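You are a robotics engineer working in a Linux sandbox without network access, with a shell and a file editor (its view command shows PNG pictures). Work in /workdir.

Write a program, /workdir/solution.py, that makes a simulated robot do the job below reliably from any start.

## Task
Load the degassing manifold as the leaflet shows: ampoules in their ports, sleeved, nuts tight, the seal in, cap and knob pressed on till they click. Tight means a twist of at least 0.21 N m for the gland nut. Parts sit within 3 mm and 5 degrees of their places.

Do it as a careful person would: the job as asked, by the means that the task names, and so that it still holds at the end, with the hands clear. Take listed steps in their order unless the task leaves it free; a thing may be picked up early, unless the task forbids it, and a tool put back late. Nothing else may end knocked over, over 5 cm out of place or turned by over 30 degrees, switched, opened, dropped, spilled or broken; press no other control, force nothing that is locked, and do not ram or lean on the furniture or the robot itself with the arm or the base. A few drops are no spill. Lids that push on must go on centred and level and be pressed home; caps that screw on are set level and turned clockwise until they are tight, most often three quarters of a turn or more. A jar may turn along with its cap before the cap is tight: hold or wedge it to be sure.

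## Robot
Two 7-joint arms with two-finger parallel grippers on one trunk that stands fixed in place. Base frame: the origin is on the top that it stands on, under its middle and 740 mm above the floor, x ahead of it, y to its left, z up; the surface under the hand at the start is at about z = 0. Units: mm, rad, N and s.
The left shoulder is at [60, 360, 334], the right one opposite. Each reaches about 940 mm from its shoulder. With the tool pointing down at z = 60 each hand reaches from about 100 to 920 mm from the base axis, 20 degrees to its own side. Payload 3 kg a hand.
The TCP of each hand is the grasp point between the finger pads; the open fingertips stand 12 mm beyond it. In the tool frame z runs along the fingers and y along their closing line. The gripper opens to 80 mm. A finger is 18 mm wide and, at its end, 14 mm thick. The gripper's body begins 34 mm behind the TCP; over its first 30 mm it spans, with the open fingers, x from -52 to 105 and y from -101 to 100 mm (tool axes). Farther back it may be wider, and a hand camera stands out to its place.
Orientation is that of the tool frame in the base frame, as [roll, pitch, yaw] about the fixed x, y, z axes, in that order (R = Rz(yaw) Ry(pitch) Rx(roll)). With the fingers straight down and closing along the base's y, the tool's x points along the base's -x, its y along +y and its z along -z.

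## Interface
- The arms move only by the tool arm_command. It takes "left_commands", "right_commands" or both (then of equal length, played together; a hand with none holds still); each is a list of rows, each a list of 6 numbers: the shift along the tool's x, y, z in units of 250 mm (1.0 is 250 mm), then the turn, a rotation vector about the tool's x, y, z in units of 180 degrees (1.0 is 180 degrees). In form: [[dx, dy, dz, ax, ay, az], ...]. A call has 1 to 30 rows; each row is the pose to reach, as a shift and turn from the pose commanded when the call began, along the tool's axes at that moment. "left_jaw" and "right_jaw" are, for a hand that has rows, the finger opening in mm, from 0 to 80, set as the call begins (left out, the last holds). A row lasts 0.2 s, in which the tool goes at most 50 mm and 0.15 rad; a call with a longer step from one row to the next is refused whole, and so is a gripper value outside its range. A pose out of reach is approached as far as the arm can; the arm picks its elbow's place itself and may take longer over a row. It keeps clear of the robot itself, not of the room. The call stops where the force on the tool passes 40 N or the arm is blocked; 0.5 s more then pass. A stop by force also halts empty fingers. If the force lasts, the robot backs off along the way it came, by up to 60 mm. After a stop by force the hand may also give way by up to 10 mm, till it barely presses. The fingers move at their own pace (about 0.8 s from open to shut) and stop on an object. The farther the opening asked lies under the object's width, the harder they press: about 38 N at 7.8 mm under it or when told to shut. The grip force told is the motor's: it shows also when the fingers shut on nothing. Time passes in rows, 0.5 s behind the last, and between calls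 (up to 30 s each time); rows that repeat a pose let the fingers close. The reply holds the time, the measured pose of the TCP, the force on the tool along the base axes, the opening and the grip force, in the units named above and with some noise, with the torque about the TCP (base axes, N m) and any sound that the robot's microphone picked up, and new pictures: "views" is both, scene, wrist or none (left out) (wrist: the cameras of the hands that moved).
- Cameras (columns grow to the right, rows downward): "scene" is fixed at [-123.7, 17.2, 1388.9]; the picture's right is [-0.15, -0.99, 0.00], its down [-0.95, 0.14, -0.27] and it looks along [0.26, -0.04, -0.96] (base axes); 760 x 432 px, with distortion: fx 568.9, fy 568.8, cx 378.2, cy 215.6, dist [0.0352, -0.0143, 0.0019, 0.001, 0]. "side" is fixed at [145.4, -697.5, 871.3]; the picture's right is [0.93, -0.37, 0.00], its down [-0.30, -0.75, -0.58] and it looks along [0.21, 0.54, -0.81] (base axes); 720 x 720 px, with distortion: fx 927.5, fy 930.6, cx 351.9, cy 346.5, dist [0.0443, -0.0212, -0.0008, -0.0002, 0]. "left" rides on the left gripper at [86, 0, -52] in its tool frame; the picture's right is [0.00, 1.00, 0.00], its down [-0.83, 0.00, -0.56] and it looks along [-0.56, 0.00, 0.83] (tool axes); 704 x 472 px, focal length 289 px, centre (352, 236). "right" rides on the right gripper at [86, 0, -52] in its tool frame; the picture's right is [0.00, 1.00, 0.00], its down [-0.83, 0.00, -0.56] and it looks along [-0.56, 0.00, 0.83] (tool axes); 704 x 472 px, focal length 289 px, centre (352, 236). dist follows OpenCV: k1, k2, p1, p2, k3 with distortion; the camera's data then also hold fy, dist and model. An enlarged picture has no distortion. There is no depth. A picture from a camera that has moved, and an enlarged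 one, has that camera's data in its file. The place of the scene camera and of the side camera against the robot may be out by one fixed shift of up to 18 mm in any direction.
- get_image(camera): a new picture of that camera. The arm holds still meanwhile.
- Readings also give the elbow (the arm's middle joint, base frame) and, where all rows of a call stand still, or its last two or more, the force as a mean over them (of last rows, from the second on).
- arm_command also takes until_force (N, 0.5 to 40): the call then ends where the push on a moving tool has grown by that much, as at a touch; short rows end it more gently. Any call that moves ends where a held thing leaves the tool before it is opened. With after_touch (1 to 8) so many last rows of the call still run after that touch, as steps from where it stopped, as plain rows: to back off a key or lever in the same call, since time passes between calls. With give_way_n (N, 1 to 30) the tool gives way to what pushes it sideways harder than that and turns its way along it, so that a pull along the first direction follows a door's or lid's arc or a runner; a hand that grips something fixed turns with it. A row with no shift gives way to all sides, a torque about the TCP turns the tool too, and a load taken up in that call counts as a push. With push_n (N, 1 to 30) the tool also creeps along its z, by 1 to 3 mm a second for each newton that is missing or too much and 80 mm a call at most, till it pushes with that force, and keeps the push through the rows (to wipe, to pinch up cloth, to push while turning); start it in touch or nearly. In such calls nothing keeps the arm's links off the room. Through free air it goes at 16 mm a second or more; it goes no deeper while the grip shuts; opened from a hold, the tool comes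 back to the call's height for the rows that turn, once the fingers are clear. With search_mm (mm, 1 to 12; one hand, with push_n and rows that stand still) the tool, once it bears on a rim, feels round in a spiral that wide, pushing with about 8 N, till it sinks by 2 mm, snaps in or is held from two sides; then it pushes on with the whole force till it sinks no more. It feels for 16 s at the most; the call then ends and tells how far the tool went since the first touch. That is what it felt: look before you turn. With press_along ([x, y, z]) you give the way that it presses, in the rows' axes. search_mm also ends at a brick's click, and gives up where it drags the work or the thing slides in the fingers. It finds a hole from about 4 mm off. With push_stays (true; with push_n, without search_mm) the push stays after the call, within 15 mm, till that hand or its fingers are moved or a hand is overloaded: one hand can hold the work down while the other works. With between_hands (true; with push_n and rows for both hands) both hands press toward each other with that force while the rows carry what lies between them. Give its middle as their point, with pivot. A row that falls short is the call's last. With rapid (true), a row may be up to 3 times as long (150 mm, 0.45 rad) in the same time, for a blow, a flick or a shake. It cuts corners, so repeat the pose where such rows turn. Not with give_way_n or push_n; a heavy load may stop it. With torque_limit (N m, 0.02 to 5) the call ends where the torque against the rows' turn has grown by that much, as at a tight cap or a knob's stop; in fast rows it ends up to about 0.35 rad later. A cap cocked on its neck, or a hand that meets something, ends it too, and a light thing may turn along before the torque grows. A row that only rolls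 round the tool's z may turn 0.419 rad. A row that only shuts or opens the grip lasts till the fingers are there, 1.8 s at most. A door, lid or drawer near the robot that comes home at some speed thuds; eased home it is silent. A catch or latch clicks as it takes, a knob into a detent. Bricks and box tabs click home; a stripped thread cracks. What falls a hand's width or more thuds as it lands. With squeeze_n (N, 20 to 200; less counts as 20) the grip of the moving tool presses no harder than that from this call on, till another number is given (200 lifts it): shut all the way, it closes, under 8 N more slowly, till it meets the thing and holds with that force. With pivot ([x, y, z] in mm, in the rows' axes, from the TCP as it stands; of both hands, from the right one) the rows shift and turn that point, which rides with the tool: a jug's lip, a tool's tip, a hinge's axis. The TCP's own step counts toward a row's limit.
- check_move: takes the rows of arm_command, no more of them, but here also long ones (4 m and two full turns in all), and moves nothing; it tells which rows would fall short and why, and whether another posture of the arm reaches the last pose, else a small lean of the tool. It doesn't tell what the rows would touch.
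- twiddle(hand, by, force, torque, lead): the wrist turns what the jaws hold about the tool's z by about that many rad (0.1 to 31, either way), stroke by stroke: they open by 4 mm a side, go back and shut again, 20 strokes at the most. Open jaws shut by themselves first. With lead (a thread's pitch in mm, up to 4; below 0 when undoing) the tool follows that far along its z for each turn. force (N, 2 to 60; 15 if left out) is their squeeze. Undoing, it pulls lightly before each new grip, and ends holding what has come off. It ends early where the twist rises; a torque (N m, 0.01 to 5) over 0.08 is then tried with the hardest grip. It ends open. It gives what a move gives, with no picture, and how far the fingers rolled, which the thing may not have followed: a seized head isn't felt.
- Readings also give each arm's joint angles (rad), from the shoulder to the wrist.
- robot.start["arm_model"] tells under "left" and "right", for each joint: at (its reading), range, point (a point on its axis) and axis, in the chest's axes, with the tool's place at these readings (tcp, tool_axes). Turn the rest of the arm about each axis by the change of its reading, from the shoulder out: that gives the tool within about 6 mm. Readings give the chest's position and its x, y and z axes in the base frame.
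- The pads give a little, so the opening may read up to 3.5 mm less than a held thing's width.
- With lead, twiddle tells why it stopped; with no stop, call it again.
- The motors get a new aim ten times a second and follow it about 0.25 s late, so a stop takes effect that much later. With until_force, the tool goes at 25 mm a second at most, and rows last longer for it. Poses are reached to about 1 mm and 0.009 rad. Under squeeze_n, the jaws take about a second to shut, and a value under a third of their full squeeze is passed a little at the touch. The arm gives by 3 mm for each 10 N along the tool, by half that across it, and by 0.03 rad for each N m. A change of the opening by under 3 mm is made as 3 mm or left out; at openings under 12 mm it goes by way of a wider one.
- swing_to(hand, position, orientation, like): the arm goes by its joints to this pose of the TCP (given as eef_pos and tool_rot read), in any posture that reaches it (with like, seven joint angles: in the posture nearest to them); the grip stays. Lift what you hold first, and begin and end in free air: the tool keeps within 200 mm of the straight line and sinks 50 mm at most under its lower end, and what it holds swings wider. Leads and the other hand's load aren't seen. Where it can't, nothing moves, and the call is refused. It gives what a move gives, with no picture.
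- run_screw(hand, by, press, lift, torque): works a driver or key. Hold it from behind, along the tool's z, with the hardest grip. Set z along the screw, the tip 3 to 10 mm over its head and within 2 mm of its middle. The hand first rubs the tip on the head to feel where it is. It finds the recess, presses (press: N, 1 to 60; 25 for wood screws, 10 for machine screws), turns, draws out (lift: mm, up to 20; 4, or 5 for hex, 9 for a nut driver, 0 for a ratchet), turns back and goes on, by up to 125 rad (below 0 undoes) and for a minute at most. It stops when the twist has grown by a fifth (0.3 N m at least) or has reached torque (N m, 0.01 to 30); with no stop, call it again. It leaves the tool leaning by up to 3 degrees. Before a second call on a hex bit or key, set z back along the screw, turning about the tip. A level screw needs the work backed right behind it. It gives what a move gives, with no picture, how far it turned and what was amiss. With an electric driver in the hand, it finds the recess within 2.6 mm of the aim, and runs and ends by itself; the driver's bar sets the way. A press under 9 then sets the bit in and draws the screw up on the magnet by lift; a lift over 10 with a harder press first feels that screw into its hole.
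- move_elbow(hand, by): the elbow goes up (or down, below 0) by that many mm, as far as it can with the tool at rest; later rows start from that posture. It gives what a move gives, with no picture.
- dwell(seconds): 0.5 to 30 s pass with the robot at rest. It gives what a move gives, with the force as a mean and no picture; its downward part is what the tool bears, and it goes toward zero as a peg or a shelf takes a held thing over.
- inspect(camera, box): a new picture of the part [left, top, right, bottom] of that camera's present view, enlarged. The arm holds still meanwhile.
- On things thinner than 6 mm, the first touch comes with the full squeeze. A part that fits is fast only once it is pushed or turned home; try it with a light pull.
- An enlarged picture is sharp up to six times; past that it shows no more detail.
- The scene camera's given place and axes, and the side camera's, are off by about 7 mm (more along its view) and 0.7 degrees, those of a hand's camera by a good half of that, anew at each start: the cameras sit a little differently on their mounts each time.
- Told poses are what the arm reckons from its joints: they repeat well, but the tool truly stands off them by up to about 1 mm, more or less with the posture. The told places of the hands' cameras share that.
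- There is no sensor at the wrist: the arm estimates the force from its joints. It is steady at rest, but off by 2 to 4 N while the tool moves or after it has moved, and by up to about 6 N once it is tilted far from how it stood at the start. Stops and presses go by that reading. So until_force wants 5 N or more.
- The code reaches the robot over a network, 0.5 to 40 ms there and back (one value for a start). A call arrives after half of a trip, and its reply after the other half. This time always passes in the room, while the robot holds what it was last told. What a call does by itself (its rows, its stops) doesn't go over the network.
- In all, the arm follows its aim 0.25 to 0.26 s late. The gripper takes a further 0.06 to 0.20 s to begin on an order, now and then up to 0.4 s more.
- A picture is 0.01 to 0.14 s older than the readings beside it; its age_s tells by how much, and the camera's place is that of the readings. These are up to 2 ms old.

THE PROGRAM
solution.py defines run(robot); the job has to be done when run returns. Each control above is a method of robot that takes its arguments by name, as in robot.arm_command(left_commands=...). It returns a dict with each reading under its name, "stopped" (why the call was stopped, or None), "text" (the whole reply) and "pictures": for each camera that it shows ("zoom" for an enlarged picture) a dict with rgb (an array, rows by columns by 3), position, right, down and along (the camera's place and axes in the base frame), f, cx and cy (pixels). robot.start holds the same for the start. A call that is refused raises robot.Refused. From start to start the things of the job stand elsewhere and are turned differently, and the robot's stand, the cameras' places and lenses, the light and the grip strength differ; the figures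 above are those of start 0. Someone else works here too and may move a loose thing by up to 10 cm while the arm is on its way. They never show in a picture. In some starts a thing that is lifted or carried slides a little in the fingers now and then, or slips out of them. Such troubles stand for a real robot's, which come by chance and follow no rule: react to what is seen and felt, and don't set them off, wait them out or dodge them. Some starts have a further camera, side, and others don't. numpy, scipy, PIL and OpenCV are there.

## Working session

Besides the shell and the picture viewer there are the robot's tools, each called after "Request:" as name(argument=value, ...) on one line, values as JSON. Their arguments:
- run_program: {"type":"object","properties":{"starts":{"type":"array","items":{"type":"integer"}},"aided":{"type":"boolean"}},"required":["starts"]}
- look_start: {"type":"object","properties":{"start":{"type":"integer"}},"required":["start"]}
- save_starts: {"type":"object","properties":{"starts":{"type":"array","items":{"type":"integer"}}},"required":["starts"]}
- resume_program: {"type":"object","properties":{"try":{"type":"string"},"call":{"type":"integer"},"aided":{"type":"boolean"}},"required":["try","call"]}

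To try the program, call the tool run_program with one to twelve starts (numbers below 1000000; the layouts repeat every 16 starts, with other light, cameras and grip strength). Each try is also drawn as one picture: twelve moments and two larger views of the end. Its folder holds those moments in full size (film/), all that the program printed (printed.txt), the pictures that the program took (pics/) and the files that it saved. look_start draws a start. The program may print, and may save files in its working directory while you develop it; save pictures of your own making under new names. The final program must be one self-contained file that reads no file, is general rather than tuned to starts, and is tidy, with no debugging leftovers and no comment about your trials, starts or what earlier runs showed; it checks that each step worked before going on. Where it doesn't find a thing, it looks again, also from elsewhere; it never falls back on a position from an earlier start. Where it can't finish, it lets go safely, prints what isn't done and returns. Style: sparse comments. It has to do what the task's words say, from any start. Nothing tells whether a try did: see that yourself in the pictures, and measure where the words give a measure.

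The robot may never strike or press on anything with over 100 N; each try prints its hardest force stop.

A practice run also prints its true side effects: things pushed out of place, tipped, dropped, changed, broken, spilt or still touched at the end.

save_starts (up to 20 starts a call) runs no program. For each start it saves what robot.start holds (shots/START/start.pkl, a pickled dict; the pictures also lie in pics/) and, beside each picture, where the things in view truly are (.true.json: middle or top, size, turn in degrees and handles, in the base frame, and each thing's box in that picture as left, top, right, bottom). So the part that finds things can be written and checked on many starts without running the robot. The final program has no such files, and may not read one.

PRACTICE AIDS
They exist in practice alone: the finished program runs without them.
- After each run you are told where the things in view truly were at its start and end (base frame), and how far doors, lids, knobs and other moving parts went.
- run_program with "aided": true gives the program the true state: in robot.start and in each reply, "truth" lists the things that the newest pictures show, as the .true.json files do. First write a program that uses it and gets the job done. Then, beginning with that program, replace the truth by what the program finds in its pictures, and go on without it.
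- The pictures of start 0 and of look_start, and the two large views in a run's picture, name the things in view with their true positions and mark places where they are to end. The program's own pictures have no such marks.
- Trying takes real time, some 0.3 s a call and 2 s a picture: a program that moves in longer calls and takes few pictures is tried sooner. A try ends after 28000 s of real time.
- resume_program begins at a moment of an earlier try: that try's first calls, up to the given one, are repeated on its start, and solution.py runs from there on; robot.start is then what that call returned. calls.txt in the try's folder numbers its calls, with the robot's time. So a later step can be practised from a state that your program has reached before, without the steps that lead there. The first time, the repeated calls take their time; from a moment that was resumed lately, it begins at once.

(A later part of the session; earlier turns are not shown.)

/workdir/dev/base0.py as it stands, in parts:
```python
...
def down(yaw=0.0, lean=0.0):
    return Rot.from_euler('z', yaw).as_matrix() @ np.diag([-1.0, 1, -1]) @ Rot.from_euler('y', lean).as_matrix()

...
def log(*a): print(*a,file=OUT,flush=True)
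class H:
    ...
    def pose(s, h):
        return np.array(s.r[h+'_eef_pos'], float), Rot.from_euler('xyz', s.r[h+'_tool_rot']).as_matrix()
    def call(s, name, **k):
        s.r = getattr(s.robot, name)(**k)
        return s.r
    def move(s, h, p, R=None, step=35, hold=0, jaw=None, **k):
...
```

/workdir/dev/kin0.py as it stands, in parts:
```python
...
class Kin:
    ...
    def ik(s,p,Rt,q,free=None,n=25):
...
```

View /workdir/tmp/a.png

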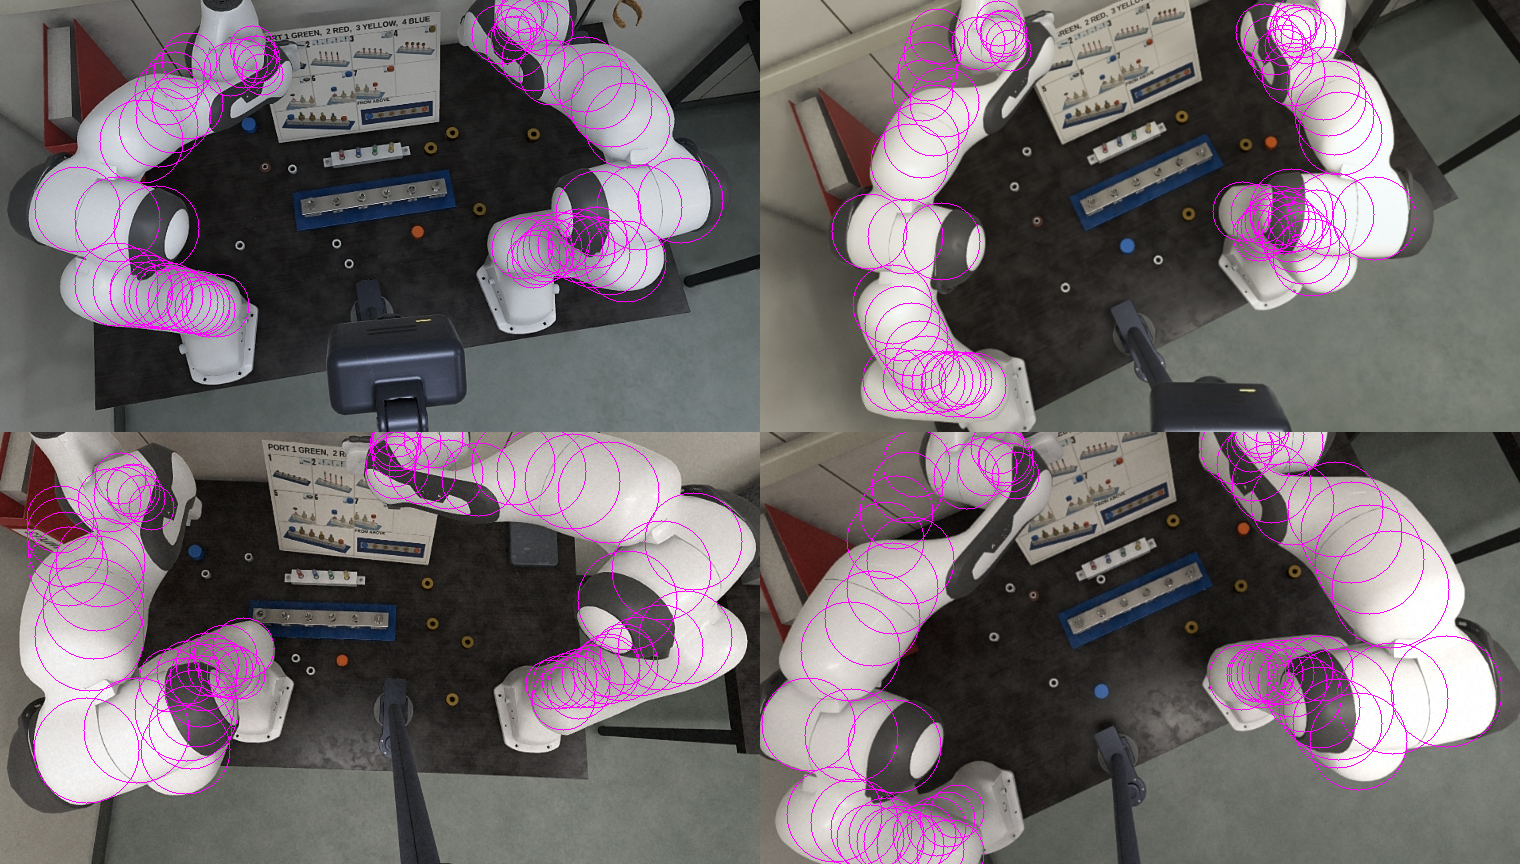

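```bash
cd /workdir; ls; cat dev/base0.py; cat dev/kin0.py; cat dev/vis0.py
```

```text
dev
pics
runs
shots
solution.py
start0
tmp
import numpy as np, cv2, pickle
from scipy.spatial.transform import Rotation as Rot

def down(yaw=0.0, lean=0.0):
    return Rot.from_euler('z', yaw).as_matrix() @ np.diag([-1.0, 1, -1]) @ Rot.from_euler('y', lean).as_matrix()

OUT=open('out.txt','w')
def log(*a): print(*a,file=OUT,flush=True)
class H:
    def __init__(s, robot):
        s.robot = robot; s.r = robot.start; s.log = []
        s.cmd = {h: s.pose(h) for h in ('left','right')}
    def pose(s, h):
        return np.array(s.r[h+'_eef_pos'], float), Rot.from_euler('xyz', s.r[h+'_tool_rot']).as_matrix()
    def call(s, name, **k):
        s.r = getattr(s.robot, name)(**k)
        return s.r
    def move(s, h, p, R=None, step=35, hold=0, jaw=None, **k):
        p0, R0 = s.cmd[h]
        if R is None: R = R0
        d = R0.T @ (np.array(p, float) - p0); w = Rot.from_matrix(R0.T @ R).as_rotvec()
        n = int(max(1, np.ceil(np.linalg.norm(d)/step), np.ceil(np.linalg.norm(w)/0.14)))
        rows = [list(np.r_[d/250, w/np.pi]*(i+1)/n) for i in range(n)]
        rows += [rows[-1]]*hold
        a = {h+'_commands': rows}
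        if jaw is not None: a[h+'_jaw'] = jaw
        r = s.call('arm_command', **a, **k)
        short = 'short' in r['text']
        s.cmd[h] = s.pose(h) if r['stopped'] or short or 'push_n' in k or 'give_way_n' in k else (np.array(p,float), R)
        if short: print('SHORT', r['text']); raise RuntimeError
        return r
    def show(s, h, tag=''):
        r = s.r
        p,R = s.pose(h)
        e = Rot.from_matrix(R @ s.cmd[h][1].T).as_rotvec()
        log(tag, 't', r['time'], r[h+'_eef_pos'], 'err', np.round(p-s.cmd[h][0],1), np.round(e*1000), 'F', r[h+'_ft_force'], 'M', r[h+'_moment'], 'w', r[h+'_gripper_width'], r[h+'_finger_force'], [l for l in r['text'].split('\n') if not l.startswith(('left_','right_','left joints','right joints','chest','time'))] or '')
    def look(s, h, P=None, half=30, tag=''):
        if P is None:
            r = s.robot.get_image(camera=h); pic = r['pictures'][h]
        else:
            p,R = s.pose(h)
            c = p + R @ [86,0,-52]; A = np.array([[0,1,0],[-.8274,0,-.5616],[-.5616,0,.8274]]) @ R.T
            q = A @ (np.array(P)-c); u = 352+289.3*q[0]/q[2]; v = 236+289.3*q[1]/q[2]
            w = max(40, 289.3*half/q[2]); 
            box = [max(0,u-w*1.49), max(0,v-w), min(704,u+w*1.49), min(472,v+w)]
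            r = s.robot.inspect(camera=h, box=[int(round(x)) for x in box]); pic = r['pictures']['zoom']
        s.log.append(dict(tag=tag, h=h, pic=pic, pose=s.pose(h), q=s.r[h+'_joint angles'], keys=list(r.keys())))
        return pic
    def save(s):
        pickle.dump(s.log, open('log.pkl','wb'))

    def truth(s, name=''):
        r = s.robot.get_image(camera='scene')
        t = r.get('truth')
        t = t['things'] if isinstance(t, dict) and 'things' in t else t
        return t

    def tr(s, tag, names):
        log('TRUTH', tag, [(t['name'].split()[-1], t['centre'], t['yaw'], t['tilt'], t['foot_top_z']) for t in s.truth() if any(n in t['name'] for n in names) and t['centre'][2]>20])
import numpy as np
from scipy.spatial.transform import Rotation as Rot
def unit(v):
    v=np.asarray(v,float); return v/np.linalg.norm(v,axis=-1,keepdims=True)
def chain(a,b,r,n):
    return [np.r_[a+(b-a)*t,r] for t in np.linspace(0,1,n)]
class Kin:
    def __init__(s,start,side):
        m=start['arm_model'][side]; chest=np.array(start['chest position'])
        s.q0=np.array(m['at']); s.lo,s.hi=np.array(m['range']).T
        s.pt=np.array(m['point'])+chest; s.ax=unit(m['axis'])
        s.tcp=np.array(m['tcp'])+chest; s.R=Rot.from_matrix(np.array(m['tool_axes']).T).as_matrix()
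        S,_,U,E,W,_,J=s.pt; a=s.ax; z=s.R[:,2]; fore=a[4]*np.sign(a[4]@(W-E))
        m6=a[5]*(1 if side=="right" else -1)
        links=[(0,chain(S-[0,0,190],S,60,5)+chain(S-72*a[1],S+72*a[1],60,5)),
               (2,chain(S,U-60*unit(U-S),60,6)),
               (3,chain(E-56*a[3],E+56*a[3],58,3)),
               (4,chain(W-310*fore,W-170*fore,58,4)+chain(W-150*fore+45*m6,W+78*m6,52,4)),
               (5,chain(W,J,50,3)+chain(J-38*z,J+62*z,46,4))]
        s.link=np.concatenate([[k]*len(b) for k,b in links]); b=np.vstack([b for k,b in links]); s.ball=b[:,:3]; s.rad=b[:,3]
    def frames(s,q):
        q=np.atleast_2d(q); R=np.tile(np.eye(3),(len(q),1,1)); t=np.zeros((len(q),3)); Rs=[];ts=[]
        for i in range(7):
            K=np.cross(np.eye(3),s.ax[i]); d=(q[:,i]-s.q0[i])[:,None,None]
            Ri=np.eye(3)+np.sin(d)*K+(1-np.cos(d))*(K@K)
            t=t+(R@(s.pt[i]-Ri@s.pt[i])[...,None])[...,0]; R=R@Ri; Rs.append(R); ts.append(t)
        return np.stack(Rs,1),np.stack(ts,1)
    def fk(s,q):
        R,t=s.frames(q); return R[:,6]@s.tcp+t[:,6],R[:,6]@s.R
    def balls(s,q):
        R,t=s.frames(q); return (R[:,s.link]@s.ball[...,None])[...,0]+t[:,s.link]
    def ik(s,p,Rt,q,free=None,n=25):
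        q=np.array(np.atleast_2d(q),float)
        for it in range(n):
            R,t=s.frames(q); pos=R[:,6]@s.tcp+t[:,6]
            e=np.c_[(p-pos)/300,Rot.from_matrix(Rt@(R[:,6]@s.R).transpose(0,2,1)).as_rotvec()]
            ax=(R@s.ax[...,None])[...,0]; pt=(R@s.pt[...,None])[...,0]+t
            J=np.concatenate([np.cross(ax,pos[:,None]-pt)/300,ax],2)
            if free is not None: J=J*np.array(free)[:,None]
            dq=(J@np.linalg.solve(J.transpose(0,2,1)@J+1e-3*np.eye(6),e[...,None]))[...,0]
            q=np.clip(q+dq/np.maximum(1,np.abs(dq).max(1,keepdims=True)/0.4),s.lo,s.hi)
        return q,np.abs(e).max(1)<2e-3
import numpy as np, cv2, pickle
from scipy.spatial.transform import Rotation as Rot
from scipy.optimize import least_squares
from scipy.ndimage import map_coordinates
class Cam:
    def __init__(s,pic,d=np.zeros(6)):
        s.pic=pic; s.rgb=pic['rgb']; s.f=pic['f']; s.c=np.array([pic['cx'],pic['cy']])-0.5
        A=np.array([pic['right'],pic['down'],pic['along']],float); u,_,vt=np.linalg.svd(A); A=u@vt
        s.p=np.array(pic['position'],float)+A.T@d[:3]; s.A=Rot.from_rotvec(d[3:]).as_matrix().T@A
    def proj(s,P):
        q=(np.asarray(P,float)-s.p)@s.A.T
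        return s.f*q[...,:2]/q[...,2:]+s.c
    def ray(s,uv):
        uv=np.asarray(uv,float); q=np.concatenate([(uv-s.c)/s.f,np.ones(uv.shape[:-1]+(1,))],-1)
        return q@s.A
    def hit(s,uv,z):
        r=s.ray(uv); return s.p+r*((z-s.p[2])/r[...,2:])
def circ(x,y,z,r,n=48):
    a=np.arange(n)*2*np.pi/n
    return np.c_[x+r*np.cos(a),y+r*np.sin(a),np.full(n,z)], np.c_[-np.sin(a),np.cos(a),np.zeros(n)]
def line(a,b,n=30):
    a=np.array(a,float);b=np.array(b,float);t=(np.arange(n)+.5)[:,None]/n
    return a+(b-a)*t, np.tile((b-a)/np.linalg.norm(b-a),(n,1))
def draw(cam,P,img=None,col=(255,0,255)):
    if img is None: img=np.ascontiguousarray(cam.rgb[:,:,::-1])
    ok=(P-cam.p)@cam.A[2]>10
    for u in cam.proj(P[ok]):
        if abs(u).max()<5000: cv2.circle(img,(int(round(u[0]*16)),int(round(u[1]*16))),14,col,-1,cv2.LINE_AA,4)
    return img
def edges(cam,P,T,reach,img=None,sig=1.0):
    if img is None: img=cv2.GaussianBlur(cam.rgb.astype(np.float32),(0,0),sig)
    u=cam.proj(P); t=cam.proj(P+T*0.05)-u; t/=np.linalg.norm(t,axis=1)[:,None]; n=np.c_[t[:,1],-t[:,0]]
    depth=(P-cam.p)@cam.A[2]
    rp=np.maximum(reach*cam.f/np.maximum(depth,1),1.5)
    o=np.linspace(-1,1,31)[None,:]*rp[:,None]
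    def samp(o):
        q=u[:,None]+n[:,None]*o[...,None]
        return sum(cv2.remap(img,(q[...,0]+k*t[:,:1]).astype(np.float32),(q[...,1]+k*t[:,1:]).astype(np.float32),cv2.INTER_LINEAR) for k in(-1,0,1))/3
    g=np.linalg.norm(samp(o+0.7)-samp(o-0.7),axis=2)
    k=g.argmax(1); i=np.arange(len(P)); h,w=img.shape[:2]
    ok=(k>0)&(k<30)&(depth>20)&(u[:,0]>rp+3)&(u[:,0]<w-4-rp)&(u[:,1]>rp+3)&(u[:,1]<h-4-rp)
    k=np.clip(k,1,29); a,b,c=g[i,k-1],g[i,k],g[i,k+1]
    off=o[i,k]+0.5*(a-c)/np.minimum(a-2*b+c,-1e-6)*rp/15
    return u+n*off[:,None],n,np.where(ok,b,0),depth
```

```bash
cd /workdir; cat solution.py | tail -80; ls runs; ls runs/011_start8 runs/011_start8/pics; cat runs/011_start8/printed.txt | tail -40; cat tmp/truth.py; cat tmp/g3.py
```

```text
from scipy.spatial.transform import Rotation as Rot
def unit(v):
    v=np.asarray(v,float); return v/np.linalg.norm(v,axis=-1,keepdims=True)
def chain(a,b,r,n):
    return [np.r_[a+(b-a)*t,r] for t in np.linspace(0,1,n)]
class Kin:
    def __init__(s,start,side):
        m=start['arm_model'][side]; chest=np.array(start['chest position'])
        s.q0=np.array(m['at']); s.lo,s.hi=np.array(m['range']).T
        s.pt=np.array(m['point'])+chest; s.ax=unit(m['axis'])
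        s.tcp=np.array(m['tcp'])+chest; s.R=Rot.from_matrix(np.array(m['tool_axes']).T).as_matrix()
        S,_,U,E,W,_,J=s.pt; a=s.ax; z=s.R[:,2]; fore=a[4]*np.sign(a[4]@(W-E))
        m6=a[5]*(1 if side=="right" else -1)
        links=[(0,chain(S-[0,0,190],S,60,5)+chain(S-72*a[1],S+72*a[1],60,5)),
               (2,chain(S,U-60*unit(U-S),60,6)),
               (3,chain(E-56*a[3],E+56*a[3],58,3)),
               (4,chain(W-310*fore,W-170*fore,58,4)+chain(W-150*fore+45*m6,W+78*m6,52,4)),
               (5,chain(W,J,50,3)+chain(J-38*z,J+62*z,46,4))]
        s.link=np.concatenate([[k]*len(b) for k,b in links]); b=np.vstack([b for k,b in links]); s.ball=b[:,:3]; s.rad=b[:,3]
    def frames(s,q):
        q=np.atleast_2d(q); R=np.tile(np.eye(3),(len(q),1,1)); t=np.zeros((len(q),3)); Rs=[];ts=[]
        for i in range(7):
            K=np.cross(np.eye(3),s.ax[i]); d=(q[:,i]-s.q0[i])[:,None,None]
            Ri=np.eye(3)+np.sin(d)*K+(1-np.cos(d))*(K@K)
            t=t+(R@(s.pt[i]-Ri@s.pt[i])[...,None])[...,0]; R=R@Ri; Rs.append(R); ts.append(t)
        return np.stack(Rs,1),np.stack(ts,1)
    def fk(s,q):
        R,t=s.frames(q); return R[:,6]@s.tcp+t[:,6],R[:,6]@s.R
    def balls(s,q):
        R,t=s.frames(q); return (R[:,s.link]@s.ball[...,None])[...,0]+t[:,s.link]
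    def ik(s,p,Rt,q,free=None,n=25):
        q=np.array(np.atleast_2d(q),float)
        for it in range(n):
            R,t=s.frames(q); pos=R[:,6]@s.tcp+t[:,6]
            e=np.c_[(p-pos)/300,Rot.from_matrix(Rt@(R[:,6]@s.R).transpose(0,2,1)).as_rotvec()]
            ax=(R@s.ax[...,None])[...,0]; pt=(R@s.pt[...,None])[...,0]+t
            J=np.concatenate([np.cross(ax,pos[:,None]-pt)/300,ax],2)
            if free is not None: J=J*np.array(free)[:,None]
            dq=(J@np.linalg.solve(J.transpose(0,2,1)@J+1e-3*np.eye(6),e[...,None]))[...,0]
            q=np.clip(q+dq/np.maximum(1,np.abs(dq).max(1,keepdims=True)/0.4),s.lo,s.hi)
        return q,np.abs(e).max(1)<2e-3
import time
def run(robot):
    b = H(robot); K={h:Kin(robot.start,h) for h in('left','right')}
    def sw(h,p,R,q3=0,tag=''):
        S=K[h].pt[0]; az=np.arctan2(p[1]-S[1],p[0]-S[0])*(1 if h=='right' else -1)
        seeds=np.array([[az-q3*0.7,0.3,q3,2.0,0,0.8,x] for x in (-3,-1.5,0,1.5)])
        q,ok=K[h].ik(np.array(p,float),R,seeds,[1,1,0,1,1,1,1],40)
        q=q[ok]; q=q[np.argmin(np.abs(q[:,6]+0.785))]
        t=time.time(); t0=b.r['time']; q0=np.array(b.r[h+'_joint angles'])
        try:
            b.call('swing_to',hand=h,position=[float(x) for x in p],orientation=Rot.from_matrix(R).as_euler('xyz').tolist(),like=q.tolist())
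        except robot.Refused as e:
            log('REFUSED',h,p,q.round(2),e); return False
        b.cmd[h]=(np.array(p,float),R); b.show(h,'swing'+str(p)); log('   dt',round(b.r['time']-t0,1),'real',round(time.time()-t,1),'maxdq',np.abs(q-q0).max().round(2),q.round(2),b.r[h+'_joint angles']); return True
    def probe(h,p,tag):
        p0,R0=b.cmd[h]; d=R0.T@(np.array(p)-p0); n=int(min(30,np.ceil(np.linalg.norm(d)/8)))
        b.call('arm_command',**{h+'_commands':[list(np.r_[d/250*(i+1)/n,0,0,0]) for i in range(n)]})
        b.cmd[h]=b.pose(h); b.show(h,'probe '+tag); b.log.append(dict(tag='probe '+tag,q={x:b.r[x+'_joint angles'] for x in K},h=h))
    for h in ('left','right'):
        p,R = b.pose(h)
        b.move(h, [p[0],p[1],380], down())
    sw('left',[400,200,330],down())
    sw('right',[400,-130,400],down(1.57,-0.9))
    b.look('right',tag='hand'); b.look('right',[380,200,420],150,tag='hand')
    sw('left',[400,200,330],down(-1.57)); b.look('right',[380,200,420],150,tag='hand')
    sw('left',[380,400,550],down())
    b.look('right',tag='wall')
    sw('right',[300,-50,250],down(-3.0,-0.3)); b.look('right',tag='mast')
    sw('right',[250,100,200],down(-2.4,-0.5)); b.look('right',tag='mast')
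    for yaw,lean,tag in ((0,0,'cam in'),(3.14,0,'cam out'),(3.14,-0.3,'cam out lean'),(0,0.45,'cam in lean')):
        if sw('right',[330,377,130],down(yaw,lean)):
            b.move('right',[330,377,45]); probe('right',[100,377,45],tag)
            b.move('right',[330,377,130],step=45)
    if sw('right',[250,150,130],down(1.57)):
        b.move('right',[250,150,50]); probe('right',[50,230,50],'inner'); b.move('right',[250,150,130],step=45)
    if sw('right',[250,0,130],down(3.14)):
        b.move('right',[250,0,50]); probe('right',[20,0,50],'mast'); b.move('right',[250,0,130],step=45)
    pickle.dump(robot.start,open('start.pkl','wb'))
    b.save()
002_start6
003_start4
004_start4
005_start4
006_start4
007_start4
008_start4
009_start4
010_start11
010_start27
011_start8
runs/011_start8:
calls.txt
film
film.png
out.txt
pics
printed.txt
solution.py

runs/011_start8/pics:
000_left.json
000_left.png
000_right.json
000_right.png
000_scene.json
000_scene.png
000_side.json
000_side.png
006_right.json
006_right.png
007_zoom.json
007_zoom.png
009_zoom.json
009_zoom.png
012_right.json
012_right.png
014_right.json
014_right.png
016_right.json
016_right.png
Traceback (most recent call last):
  File "solution.py", line 132, in run
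    if sw('right',[330,377,130],down(yaw,lean)):
       ~~^^^^^^^^^^^^^^^^^^^^^^^^^^^^^^^^^^^^^^
  File "solution.py", line 109, in sw
    q=q[ok]; q=q[np.argmin(np.abs(q[:,6]+0.785))]
                 ~~~~~~~~~^^^^^^^^^^^^^^^^^^^^^^
ValueError: attempt to get argmin of an empty sequence
import json,glob,numpy as np
def truth(s):
    out=[]
    for f in glob.glob(f'/workdir/shots/{s}/pics/*.true.json'):
        for t in json.load(open(f))['things']:
            if not any(t['name']==o['name'] and np.allclose(t['centre'],o['centre'],atol=2) for o in out): out.append(t)
    return out
if __name__=='__main__':
  for s in range(16):
    T=truth(s)
    print('---',s)
    names=sorted(set(t['name'] for t in T))
    for n in names:
        print('  ',n,[ (int(t['centre'][0]),int(t['centre'][1])) for t in T if t['name']==n], [t['yaw'] for t in T if t['name']==n] if 'leaf' in n or 'red' in n else '', set(tuple(t['size']) for t in T if t['name']==n) if s<2 else '')
import sys; sys.path.insert(0,'/workdir/dev')
from vis0 import *; from mont import mont
np.set_printoptions(precision=2,suppress=True,linewidth=200)
L=pickle.load(open('/workdir/runs/005_start4/log.pkl','rb'))
G=dict(plx=50,ply=200,plz=8,bx=18,by=179,bz=36,pitch=62,pz=51,pr=10,br=6.6,bd=1,gy=155,gz=57,gr=15,gbr=8,gbd=1,vy=-155,vz=48,vr=12,sz=64,sr=3.2)
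ks=list(G)
def model(g,c):
    X=336;o=[]
    near=c.p[0]<X-g['plx']
    for s in(-1,1):
        o.append(line([X+s*g['plx'],-g['ply'],g['plz']],[X+s*g['plx'],g['ply'],g['plz']],60))
        o.append(line([X-g['plx'],s*g['ply'],g['plz']],[X+g['plx'],s*g['ply'],g['plz']],20))
        o.append(line([X+s*g['bx'],-g['by'],g['bz']],[X+s*g['bx'],g['by'],g['bz']],60))
        o.append(line([X-g['bx'],s*g['by'],g['bz']],[X+g['bx'],s*g['by'],g['bz']],10))
    for k in(-1.5,-.5,.5,1.5):
        o.append(circ(X,k*g['pitch'],g['pz'],g['pr'])); o.append(circ(X,k*g['pitch'],g['pz']-g['bd'],g['br']))
    o+=[circ(X,g['gy'],g['gz'],g['gr']),circ(X,g['gy'],g['gz']-g['gbd'],g['gbr']),circ(X,g['vy'],g['vz'],g['vr']),circ(X,g['vy'],g['sz'],g['sr'],24)]
    return np.vstack([a for a,b in o]),np.vstack([b for a,b in o])
V=list(range(21))
grp={v:tuple(L[v]['pose'][0]) for v in V}; gs=sorted(set(grp.values())); 
x=np.r_[-5,0.9,0.6,-.004,.006,.004,[G[k] for k in ks],np.zeros(6*len(gs))]
def cam(x,v):
    c=Cam(L[v]['pic'],x[:6]); e=x[6+len(ks)+6*gs.index(grp[v]):][:6]; c.p=c.p+e[:3]; c.A=c.A@Rot.from_rotvec(e[3:]).as_matrix().T; return c
imgs={v:cv2.GaussianBlur(L[v]['pic']['rgb'].astype(np.float32),(0,0),1.0) for v in V}
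for it,reach in enumerate((2.5,2,1.5,1,0.7,0.5,0.4)):
    g=dict(zip(ks,x[6:])); E={}
    for v in V:
        c=cam(x,v); P,T=model(g,c); q,n,w,d=edges(c,P,T,reach,imgs[v]); m=w>8; E[v]=(q[m],n[m],m,d[m]/c.f,np.minimum(w[m]/30,1))
    def res(x):
        g=dict(zip(ks,x[6:])); r=[]; P,_=model(g,cam(x,0))
        for v in V:
            c=cam(x,v); q,n,m,sc,w=E[v]; r.append(((c.proj(P[m])-q)*n).sum(1)*sc*w/0.15)
        e=x[6+len(ks):].reshape(-1,6)
        return np.r_[np.concatenate(r),(e/[.4,.4,.4,.002,.002,.002]).ravel(),x[:3]/3,x[3:6]/.007]
    s=least_squares(res,x,loss='cauchy',f_scale=max(1,reach*2),max_nfev=6,x_scale='jac'); x=s.x
print(x[:3],x[3:6]*1000); print({k:round(v,2) for k,v in zip(ks,x[6:].tolist())})
print(x[6+len(ks):].reshape(-1,6)*[1,1,1,1000,1000,1000])
g=dict(zip(ks,x[6:]))
mont([draw(cam(x,v),model(g,cam(x,v))[0]) for v in (2,4,6,11)],'/workdir/tmp/a.png',2,1)
pickle.dump((x,ks,gs),open('/workdir/tmp/g3.pkl','wb'))
```

```bash
cd /workdir; cat runs/011_start8/out.txt; cat dev/mont.py; python3 dev/mont.py tmp/a.png 2 0.9 runs/011_start8/pics/006_right.png runs/011_start8/pics/007_zoom.png runs/011_start8/pics/009_zoom.png runs/011_start8/pics/012_right.png runs/011_start8/pics/014_right.png runs/011_start8/pics/016_right.png
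```

```text
swing[400, 200, 330] t 4.8 [399.6, 199.9, 329.9] err [-0.4 -0.1 -0.1] [-2. -2.  2.] F [0.8, 0.9, -0.3] M [0.01, 0.03, 0.11] w 80.0 0.0 
   dt 2.1 real 1.3 maxdq 0.82 [ 0.44 -0.53  0.    2.6  -0.    1.07  0.44] [0.426, -0.532, 0.012, 2.602, 0.01, 1.07, 0.435]
swing[400, -130, 400] t 8.2 [400.5, -129.7, 400.4] err [0.5 0.3 0.4] [ 1.  1. -2.] F [-0.8, -1.1, 2.2] M [-0.13, 0.04, 0.24] w 80.0 0.1 
   dt 3.4 real 2.0 maxdq 2.0 [ 0.3  -0.61  0.    2.65  1.03  1.06 -1.78] [0.323, -0.614, -0.017, 2.646, 1.018, 1.054, -1.773]
swing[400, 200, 330] t 11.2 [399.5, 199.8, 329.6] err [-0.5 -0.2 -0.4] [ 0. -4. -1.] F [-0.1, 0.4, -0.5] M [-0.03, -0.04, -0.05] w 80.0 0.1 
   dt 3.0 real 1.7 maxdq 1.56 [ 0.44 -0.53  0.    2.6  -0.    1.07 -1.13] [0.45, -0.534, -0.007, 2.604, -0.007, 1.066, -1.124]
swing[380, 400, 550] t 13.3 [380.2, 399.9, 549.7] err [ 0.2 -0.1 -0.3] [ 2. -0. -4.] F [0.7, -0.7, -1.3] M [0.2, -0.11, -0.07] w 80.0 0.0 
   dt 2.1 real 1.3 maxdq 1.0 [-0.12 -0.69  0.    2.14 -0.    1.69 -0.12] [-0.115, -0.689, -0.005, 2.145, -0.005, 1.686, -0.122]
swing[300, -50, 250] t 15.2 [299.8, -50.2, 250.4] err [-0.2 -0.2  0.4] [ 1. -2.  6.] F [0.8, 0.7, -1.4] M [0.02, 0.15, 0.01] w 80.0 0.1 
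   dt 1.9 real 1.2 maxdq 0.8 [ 0.83 -0.22  0.    2.51  0.21  1.09 -2.57] [0.827, -0.227, 0.007, 2.515, 0.213, 1.096, -2.576]
swing[250, 100, 200] t 16.9 [249.6, 100.7, 199.3] err [-0.4  0.7 -0.7] [ 0. -5. -2.] F [0.2, 2.4, -1.5] M [-0.29, -0.07, 0.06] w 80.0 0.1 
   dt 1.7 real 1.0 maxdq 0.51 [ 1.11  0.29  0.    2.01  0.18  1.32 -2.86] [1.096, 0.286, 0.021, 2.009, 0.175, 1.318, -2.848]
swing[330, 377, 130] t 23.2 [329.6, 376.8, 129.7] err [-0.4 -0.2 -0.3] [-4.  0. -2.] F [-0.7, 0.7, 0.1] M [-0.09, 0.02, 0.2] w 80.0 0.1 
   dt 6.3 real 3.5 maxdq 4.07 [ 1.22  1.04  0.    0.97 -0.    1.14  1.22] [1.236, 1.038, -0.028, 0.967, 0.024, 1.14, 1.213]
probe cam in t 26.5 [270.7, 377.4, 45.4] err [0. 0. 0.] [0. 0. 0.] F [0.2, 1.4, -0.7] M [0.03, 0.14, 0.04] w 80.0 0.0 ["right hand out of reach, approached as far as the arm can: row 8 (row 8: the arm would meet the robot's body; short by 4.0 mm and 0.0 rad)"]
swing[330, 377, 130] t 32.6 [330.1, 376.8, 130.2] err [ 0.1 -0.2  0.2] [-2. -3.  4.] F [-1.1, 0.9, 1.3] M [-0.18, -0.03, 0.14] w 80.0 0.1 
   dt 5.0 real 2.8 maxdq 3.13 [ 1.22  1.04  0.    0.97 -0.    1.14 -1.92] [1.196, 1.037, 0.047, 0.97, -0.047, 1.136, -1.904]
probe cam out t 38.2 [217.3, 377.0, 45.1] err [0. 0. 0.] [0. 0. 0.] F [0.6, -0.2, 0.0] M [0.01, 0.07, 0.1] w 80.0 0.2 ["right hand out of reach, approached as far as the arm can: row 15 (row 15: the arm would meet the robot's body; short by 7.0 mm and 0.0 rad)"]
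import sys,cv2,numpy as np
def mont(files,out,cols=2,scale=1.0,label=True):
    ims=[cv2.imread(f) if isinstance(f,str) else f for f in files]
    if scale!=1: ims=[cv2.resize(i,None,fx=scale,fy=scale,interpolation=cv2.INTER_AREA) for i in ims]
    h=max(i.shape[0] for i in ims); w=max(i.shape[1] for i in ims)
    rows=(len(ims)+cols-1)//cols
    o=np.zeros((rows*h,cols*w,3),np.uint8)
    for k,i in enumerate(ims):
        y,x=k//cols*h,k%cols*w
        o[y:y+i.shape[0],x:x+i.shape[1]]=i
        if label and isinstance(files[k],str): cv2.putText(o,files[k].split('/')[-1][:-4],(x+4,y+16),0,0.5,(0,255,255),1)
    cv2.imwrite(out,o)
if __name__=='__main__':
    mont(sys.argv[4:],sys.argv[1],int(sys.argv[2]),float(sys.argv[3]))
```

View /workdir/tmp/a.png

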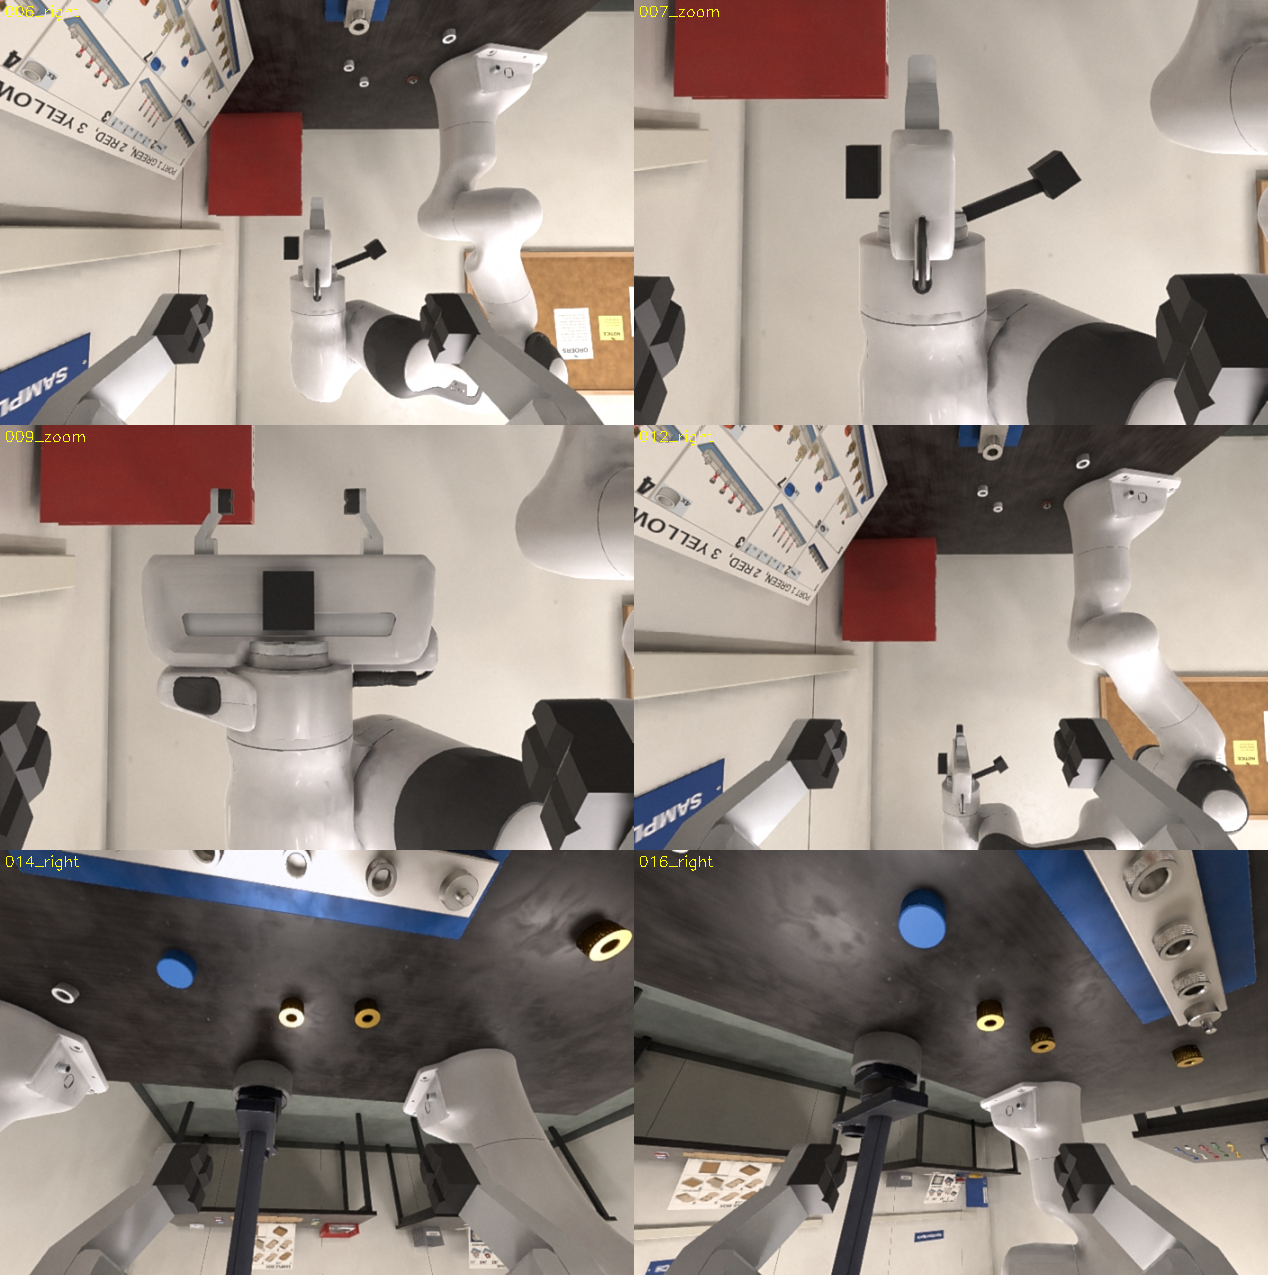

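```bash
cd /workdir; python3 - <<'E'
import pickle,numpy as np
np.set_printoptions(precision=3,suppress=True,linewidth=160)
s=pickle.load(open('shots/8/start.pkl','rb'))
print([k for k in s])
for h in('left','right'):
    m=s['arm_model'][h]
    print(h,m.keys()); print(np.c_[m['at'],m['range'],m['point'],m['axis']])
print(s['chest position'])
E
cat dev/base0.py dev/kin0.py > solution.py; cat >> solution.py <<'E'
import re,time
def run(robot):
    b = H(robot); K={h:Kin(robot.start,h) for h in('left','right')}
    rng=np.random.default_rng(0)
    def sw(h,p,R,pick=None):
        k=K[h]; seeds=rng.uniform(k.lo,k.hi,(300,7)); seeds[:,2]=0; seeds[:,1]=rng.uniform(-.5,1.2,300)
        q,ok=k.ik(np.array(p,float),R,seeds,[1,1,0,1,1,1,1],60); q=q[ok]
        if not len(q): log('NOIK',p); return False
        cost=np.abs(q[:,6]+0.785)*0.2+np.abs(q[:,4])+np.abs(q[:,0]) if pick is None else pick(q)
        q=q[np.argmin(cost)]
        try: b.call('swing_to',hand=h,position=[float(x) for x in p],orientation=Rot.from_matrix(R).as_euler('xyz').tolist(),like=q.tolist())
        except robot.Refused as e:
            log('REFUSED',h,p,q.round(2),e); return False
        b.cmd[h]=(np.array(p,float),R); log('swing',p,q.round(2),b.r[h+'_joint angles']); return True
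    def chk(h,poses):
        p0,R0=b.cmd[h]
        rows=[list(np.r_[R0.T@(np.array(p)-p0)/250,Rot.from_matrix(R0.T@R).as_rotvec()/np.pi]) for p,R in poses]
        return robot.check_move(**{h+'_commands':rows})['text']
    for h in ('left','right'):
        p,R = b.pose(h); b.move(h, [p[0],p[1],380], down())
    sw('left',[380,400,550],down())
    S=np.array([60,360,0.])
    sw('right',[300,100,330],down())
    for flip in (0,1):
      for az in (0.15,-0.6,-1.3,-1.8):
        u=np.array([np.cos(az),np.sin(az),0]); yaw=az+np.pi*flip
        if not sw('right',S+u*260+[0,0,170],down(yaw)): continue
        for z,lean in ([(14,0),(45,0),(90,0),(150,0),(16,.4),(16,.8)] if not flip else [(14,0),(45,0),(90,0),(150,0),(16,-.2),(16,-.4)]):
            R=down(yaw,lean)
            t=chk('right',[(S+u*250+[0,0,z],R),(S+u*60+[0,0,z],R)])
            m=re.search(r'row (\d+): ([^;]*); short by ([\d.]+) mm and ([\d.]+)',t)
            log('flip',flip,'az',az,'z',z,'lean',lean,(m.group(1),m.group(2),60+float(m.group(3)),m.group(4)) if m else t)
    log(t)
E
```

```text
['stopped', 'text', 'time', 'left_eef_pos', 'left_tool_rot', 'left_ft_force', 'left_moment', 'left_gripper_width', 'left_finger_force', 'left_joint angles', 'left_elbow', 'right_eef_pos', 'right_tool_rot', 'right_ft_force', 'right_moment', 'right_gripper_width', 'right_finger_force', 'right_joint angles', 'right_elbow', 'chest position', 'chest axes', 'pictures', 'arm_model']
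left dict_keys(['at', 'range', 'point', 'axis', 'slides', 'tcp', 'tool_axes'])
[[  0.202  -2.862   2.862  60.    360.      0.      0.      0.     -1.   ]
 [  0.231  -1.728   1.728  60.    360.      0.      0.201   0.98    0.   ]
 [  0.064  -2.862   2.862 130.9   345.5   307.6    -0.224   0.046  -0.974]
 [  1.965   0.105   3.037 208.3   324.3   288.8     0.261   0.965  -0.015]
 [ -0.017  -2.862   2.862 555.    228.2   131.1    -0.781   0.22    0.585]
 [  0.946  -0.576   3.124 555.    228.2   131.1     0.27    0.963  -0.001]
 [  0.273  -3.648   2.077 639.7   204.3    24.1    -0.      0.001   1.   ]]
right dict_keys(['at', 'range', 'point', 'axis', 'slides', 'tcp', 'tool_axes'])
[[   0.145   -2.862    2.862   60.    -360.       0.       0.       0.       1.   ]
 [  -0.19    -1.728    1.728   60.    -360.       0.      -0.145    0.989    0.   ]
 [   0.102   -2.862    2.862    1.1   -368.6    310.4     -0.186   -0.027    0.982]
 [   2.463    0.105    3.037   79.6   -348.6    325.8     -0.243    0.97    -0.019]
 [   0.025   -2.862    2.862  416.3   -267.8    140.4      0.743    0.174   -0.647]
 [   0.868   -0.576    3.124  416.3   -267.8    140.4     -0.227    0.974    0.   ]
 [   0.231   -3.648    2.077  501.9   -247.8     33.4     -0.       0.      -1.   ]]
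[-0.1, -0.1, 334.0]
```

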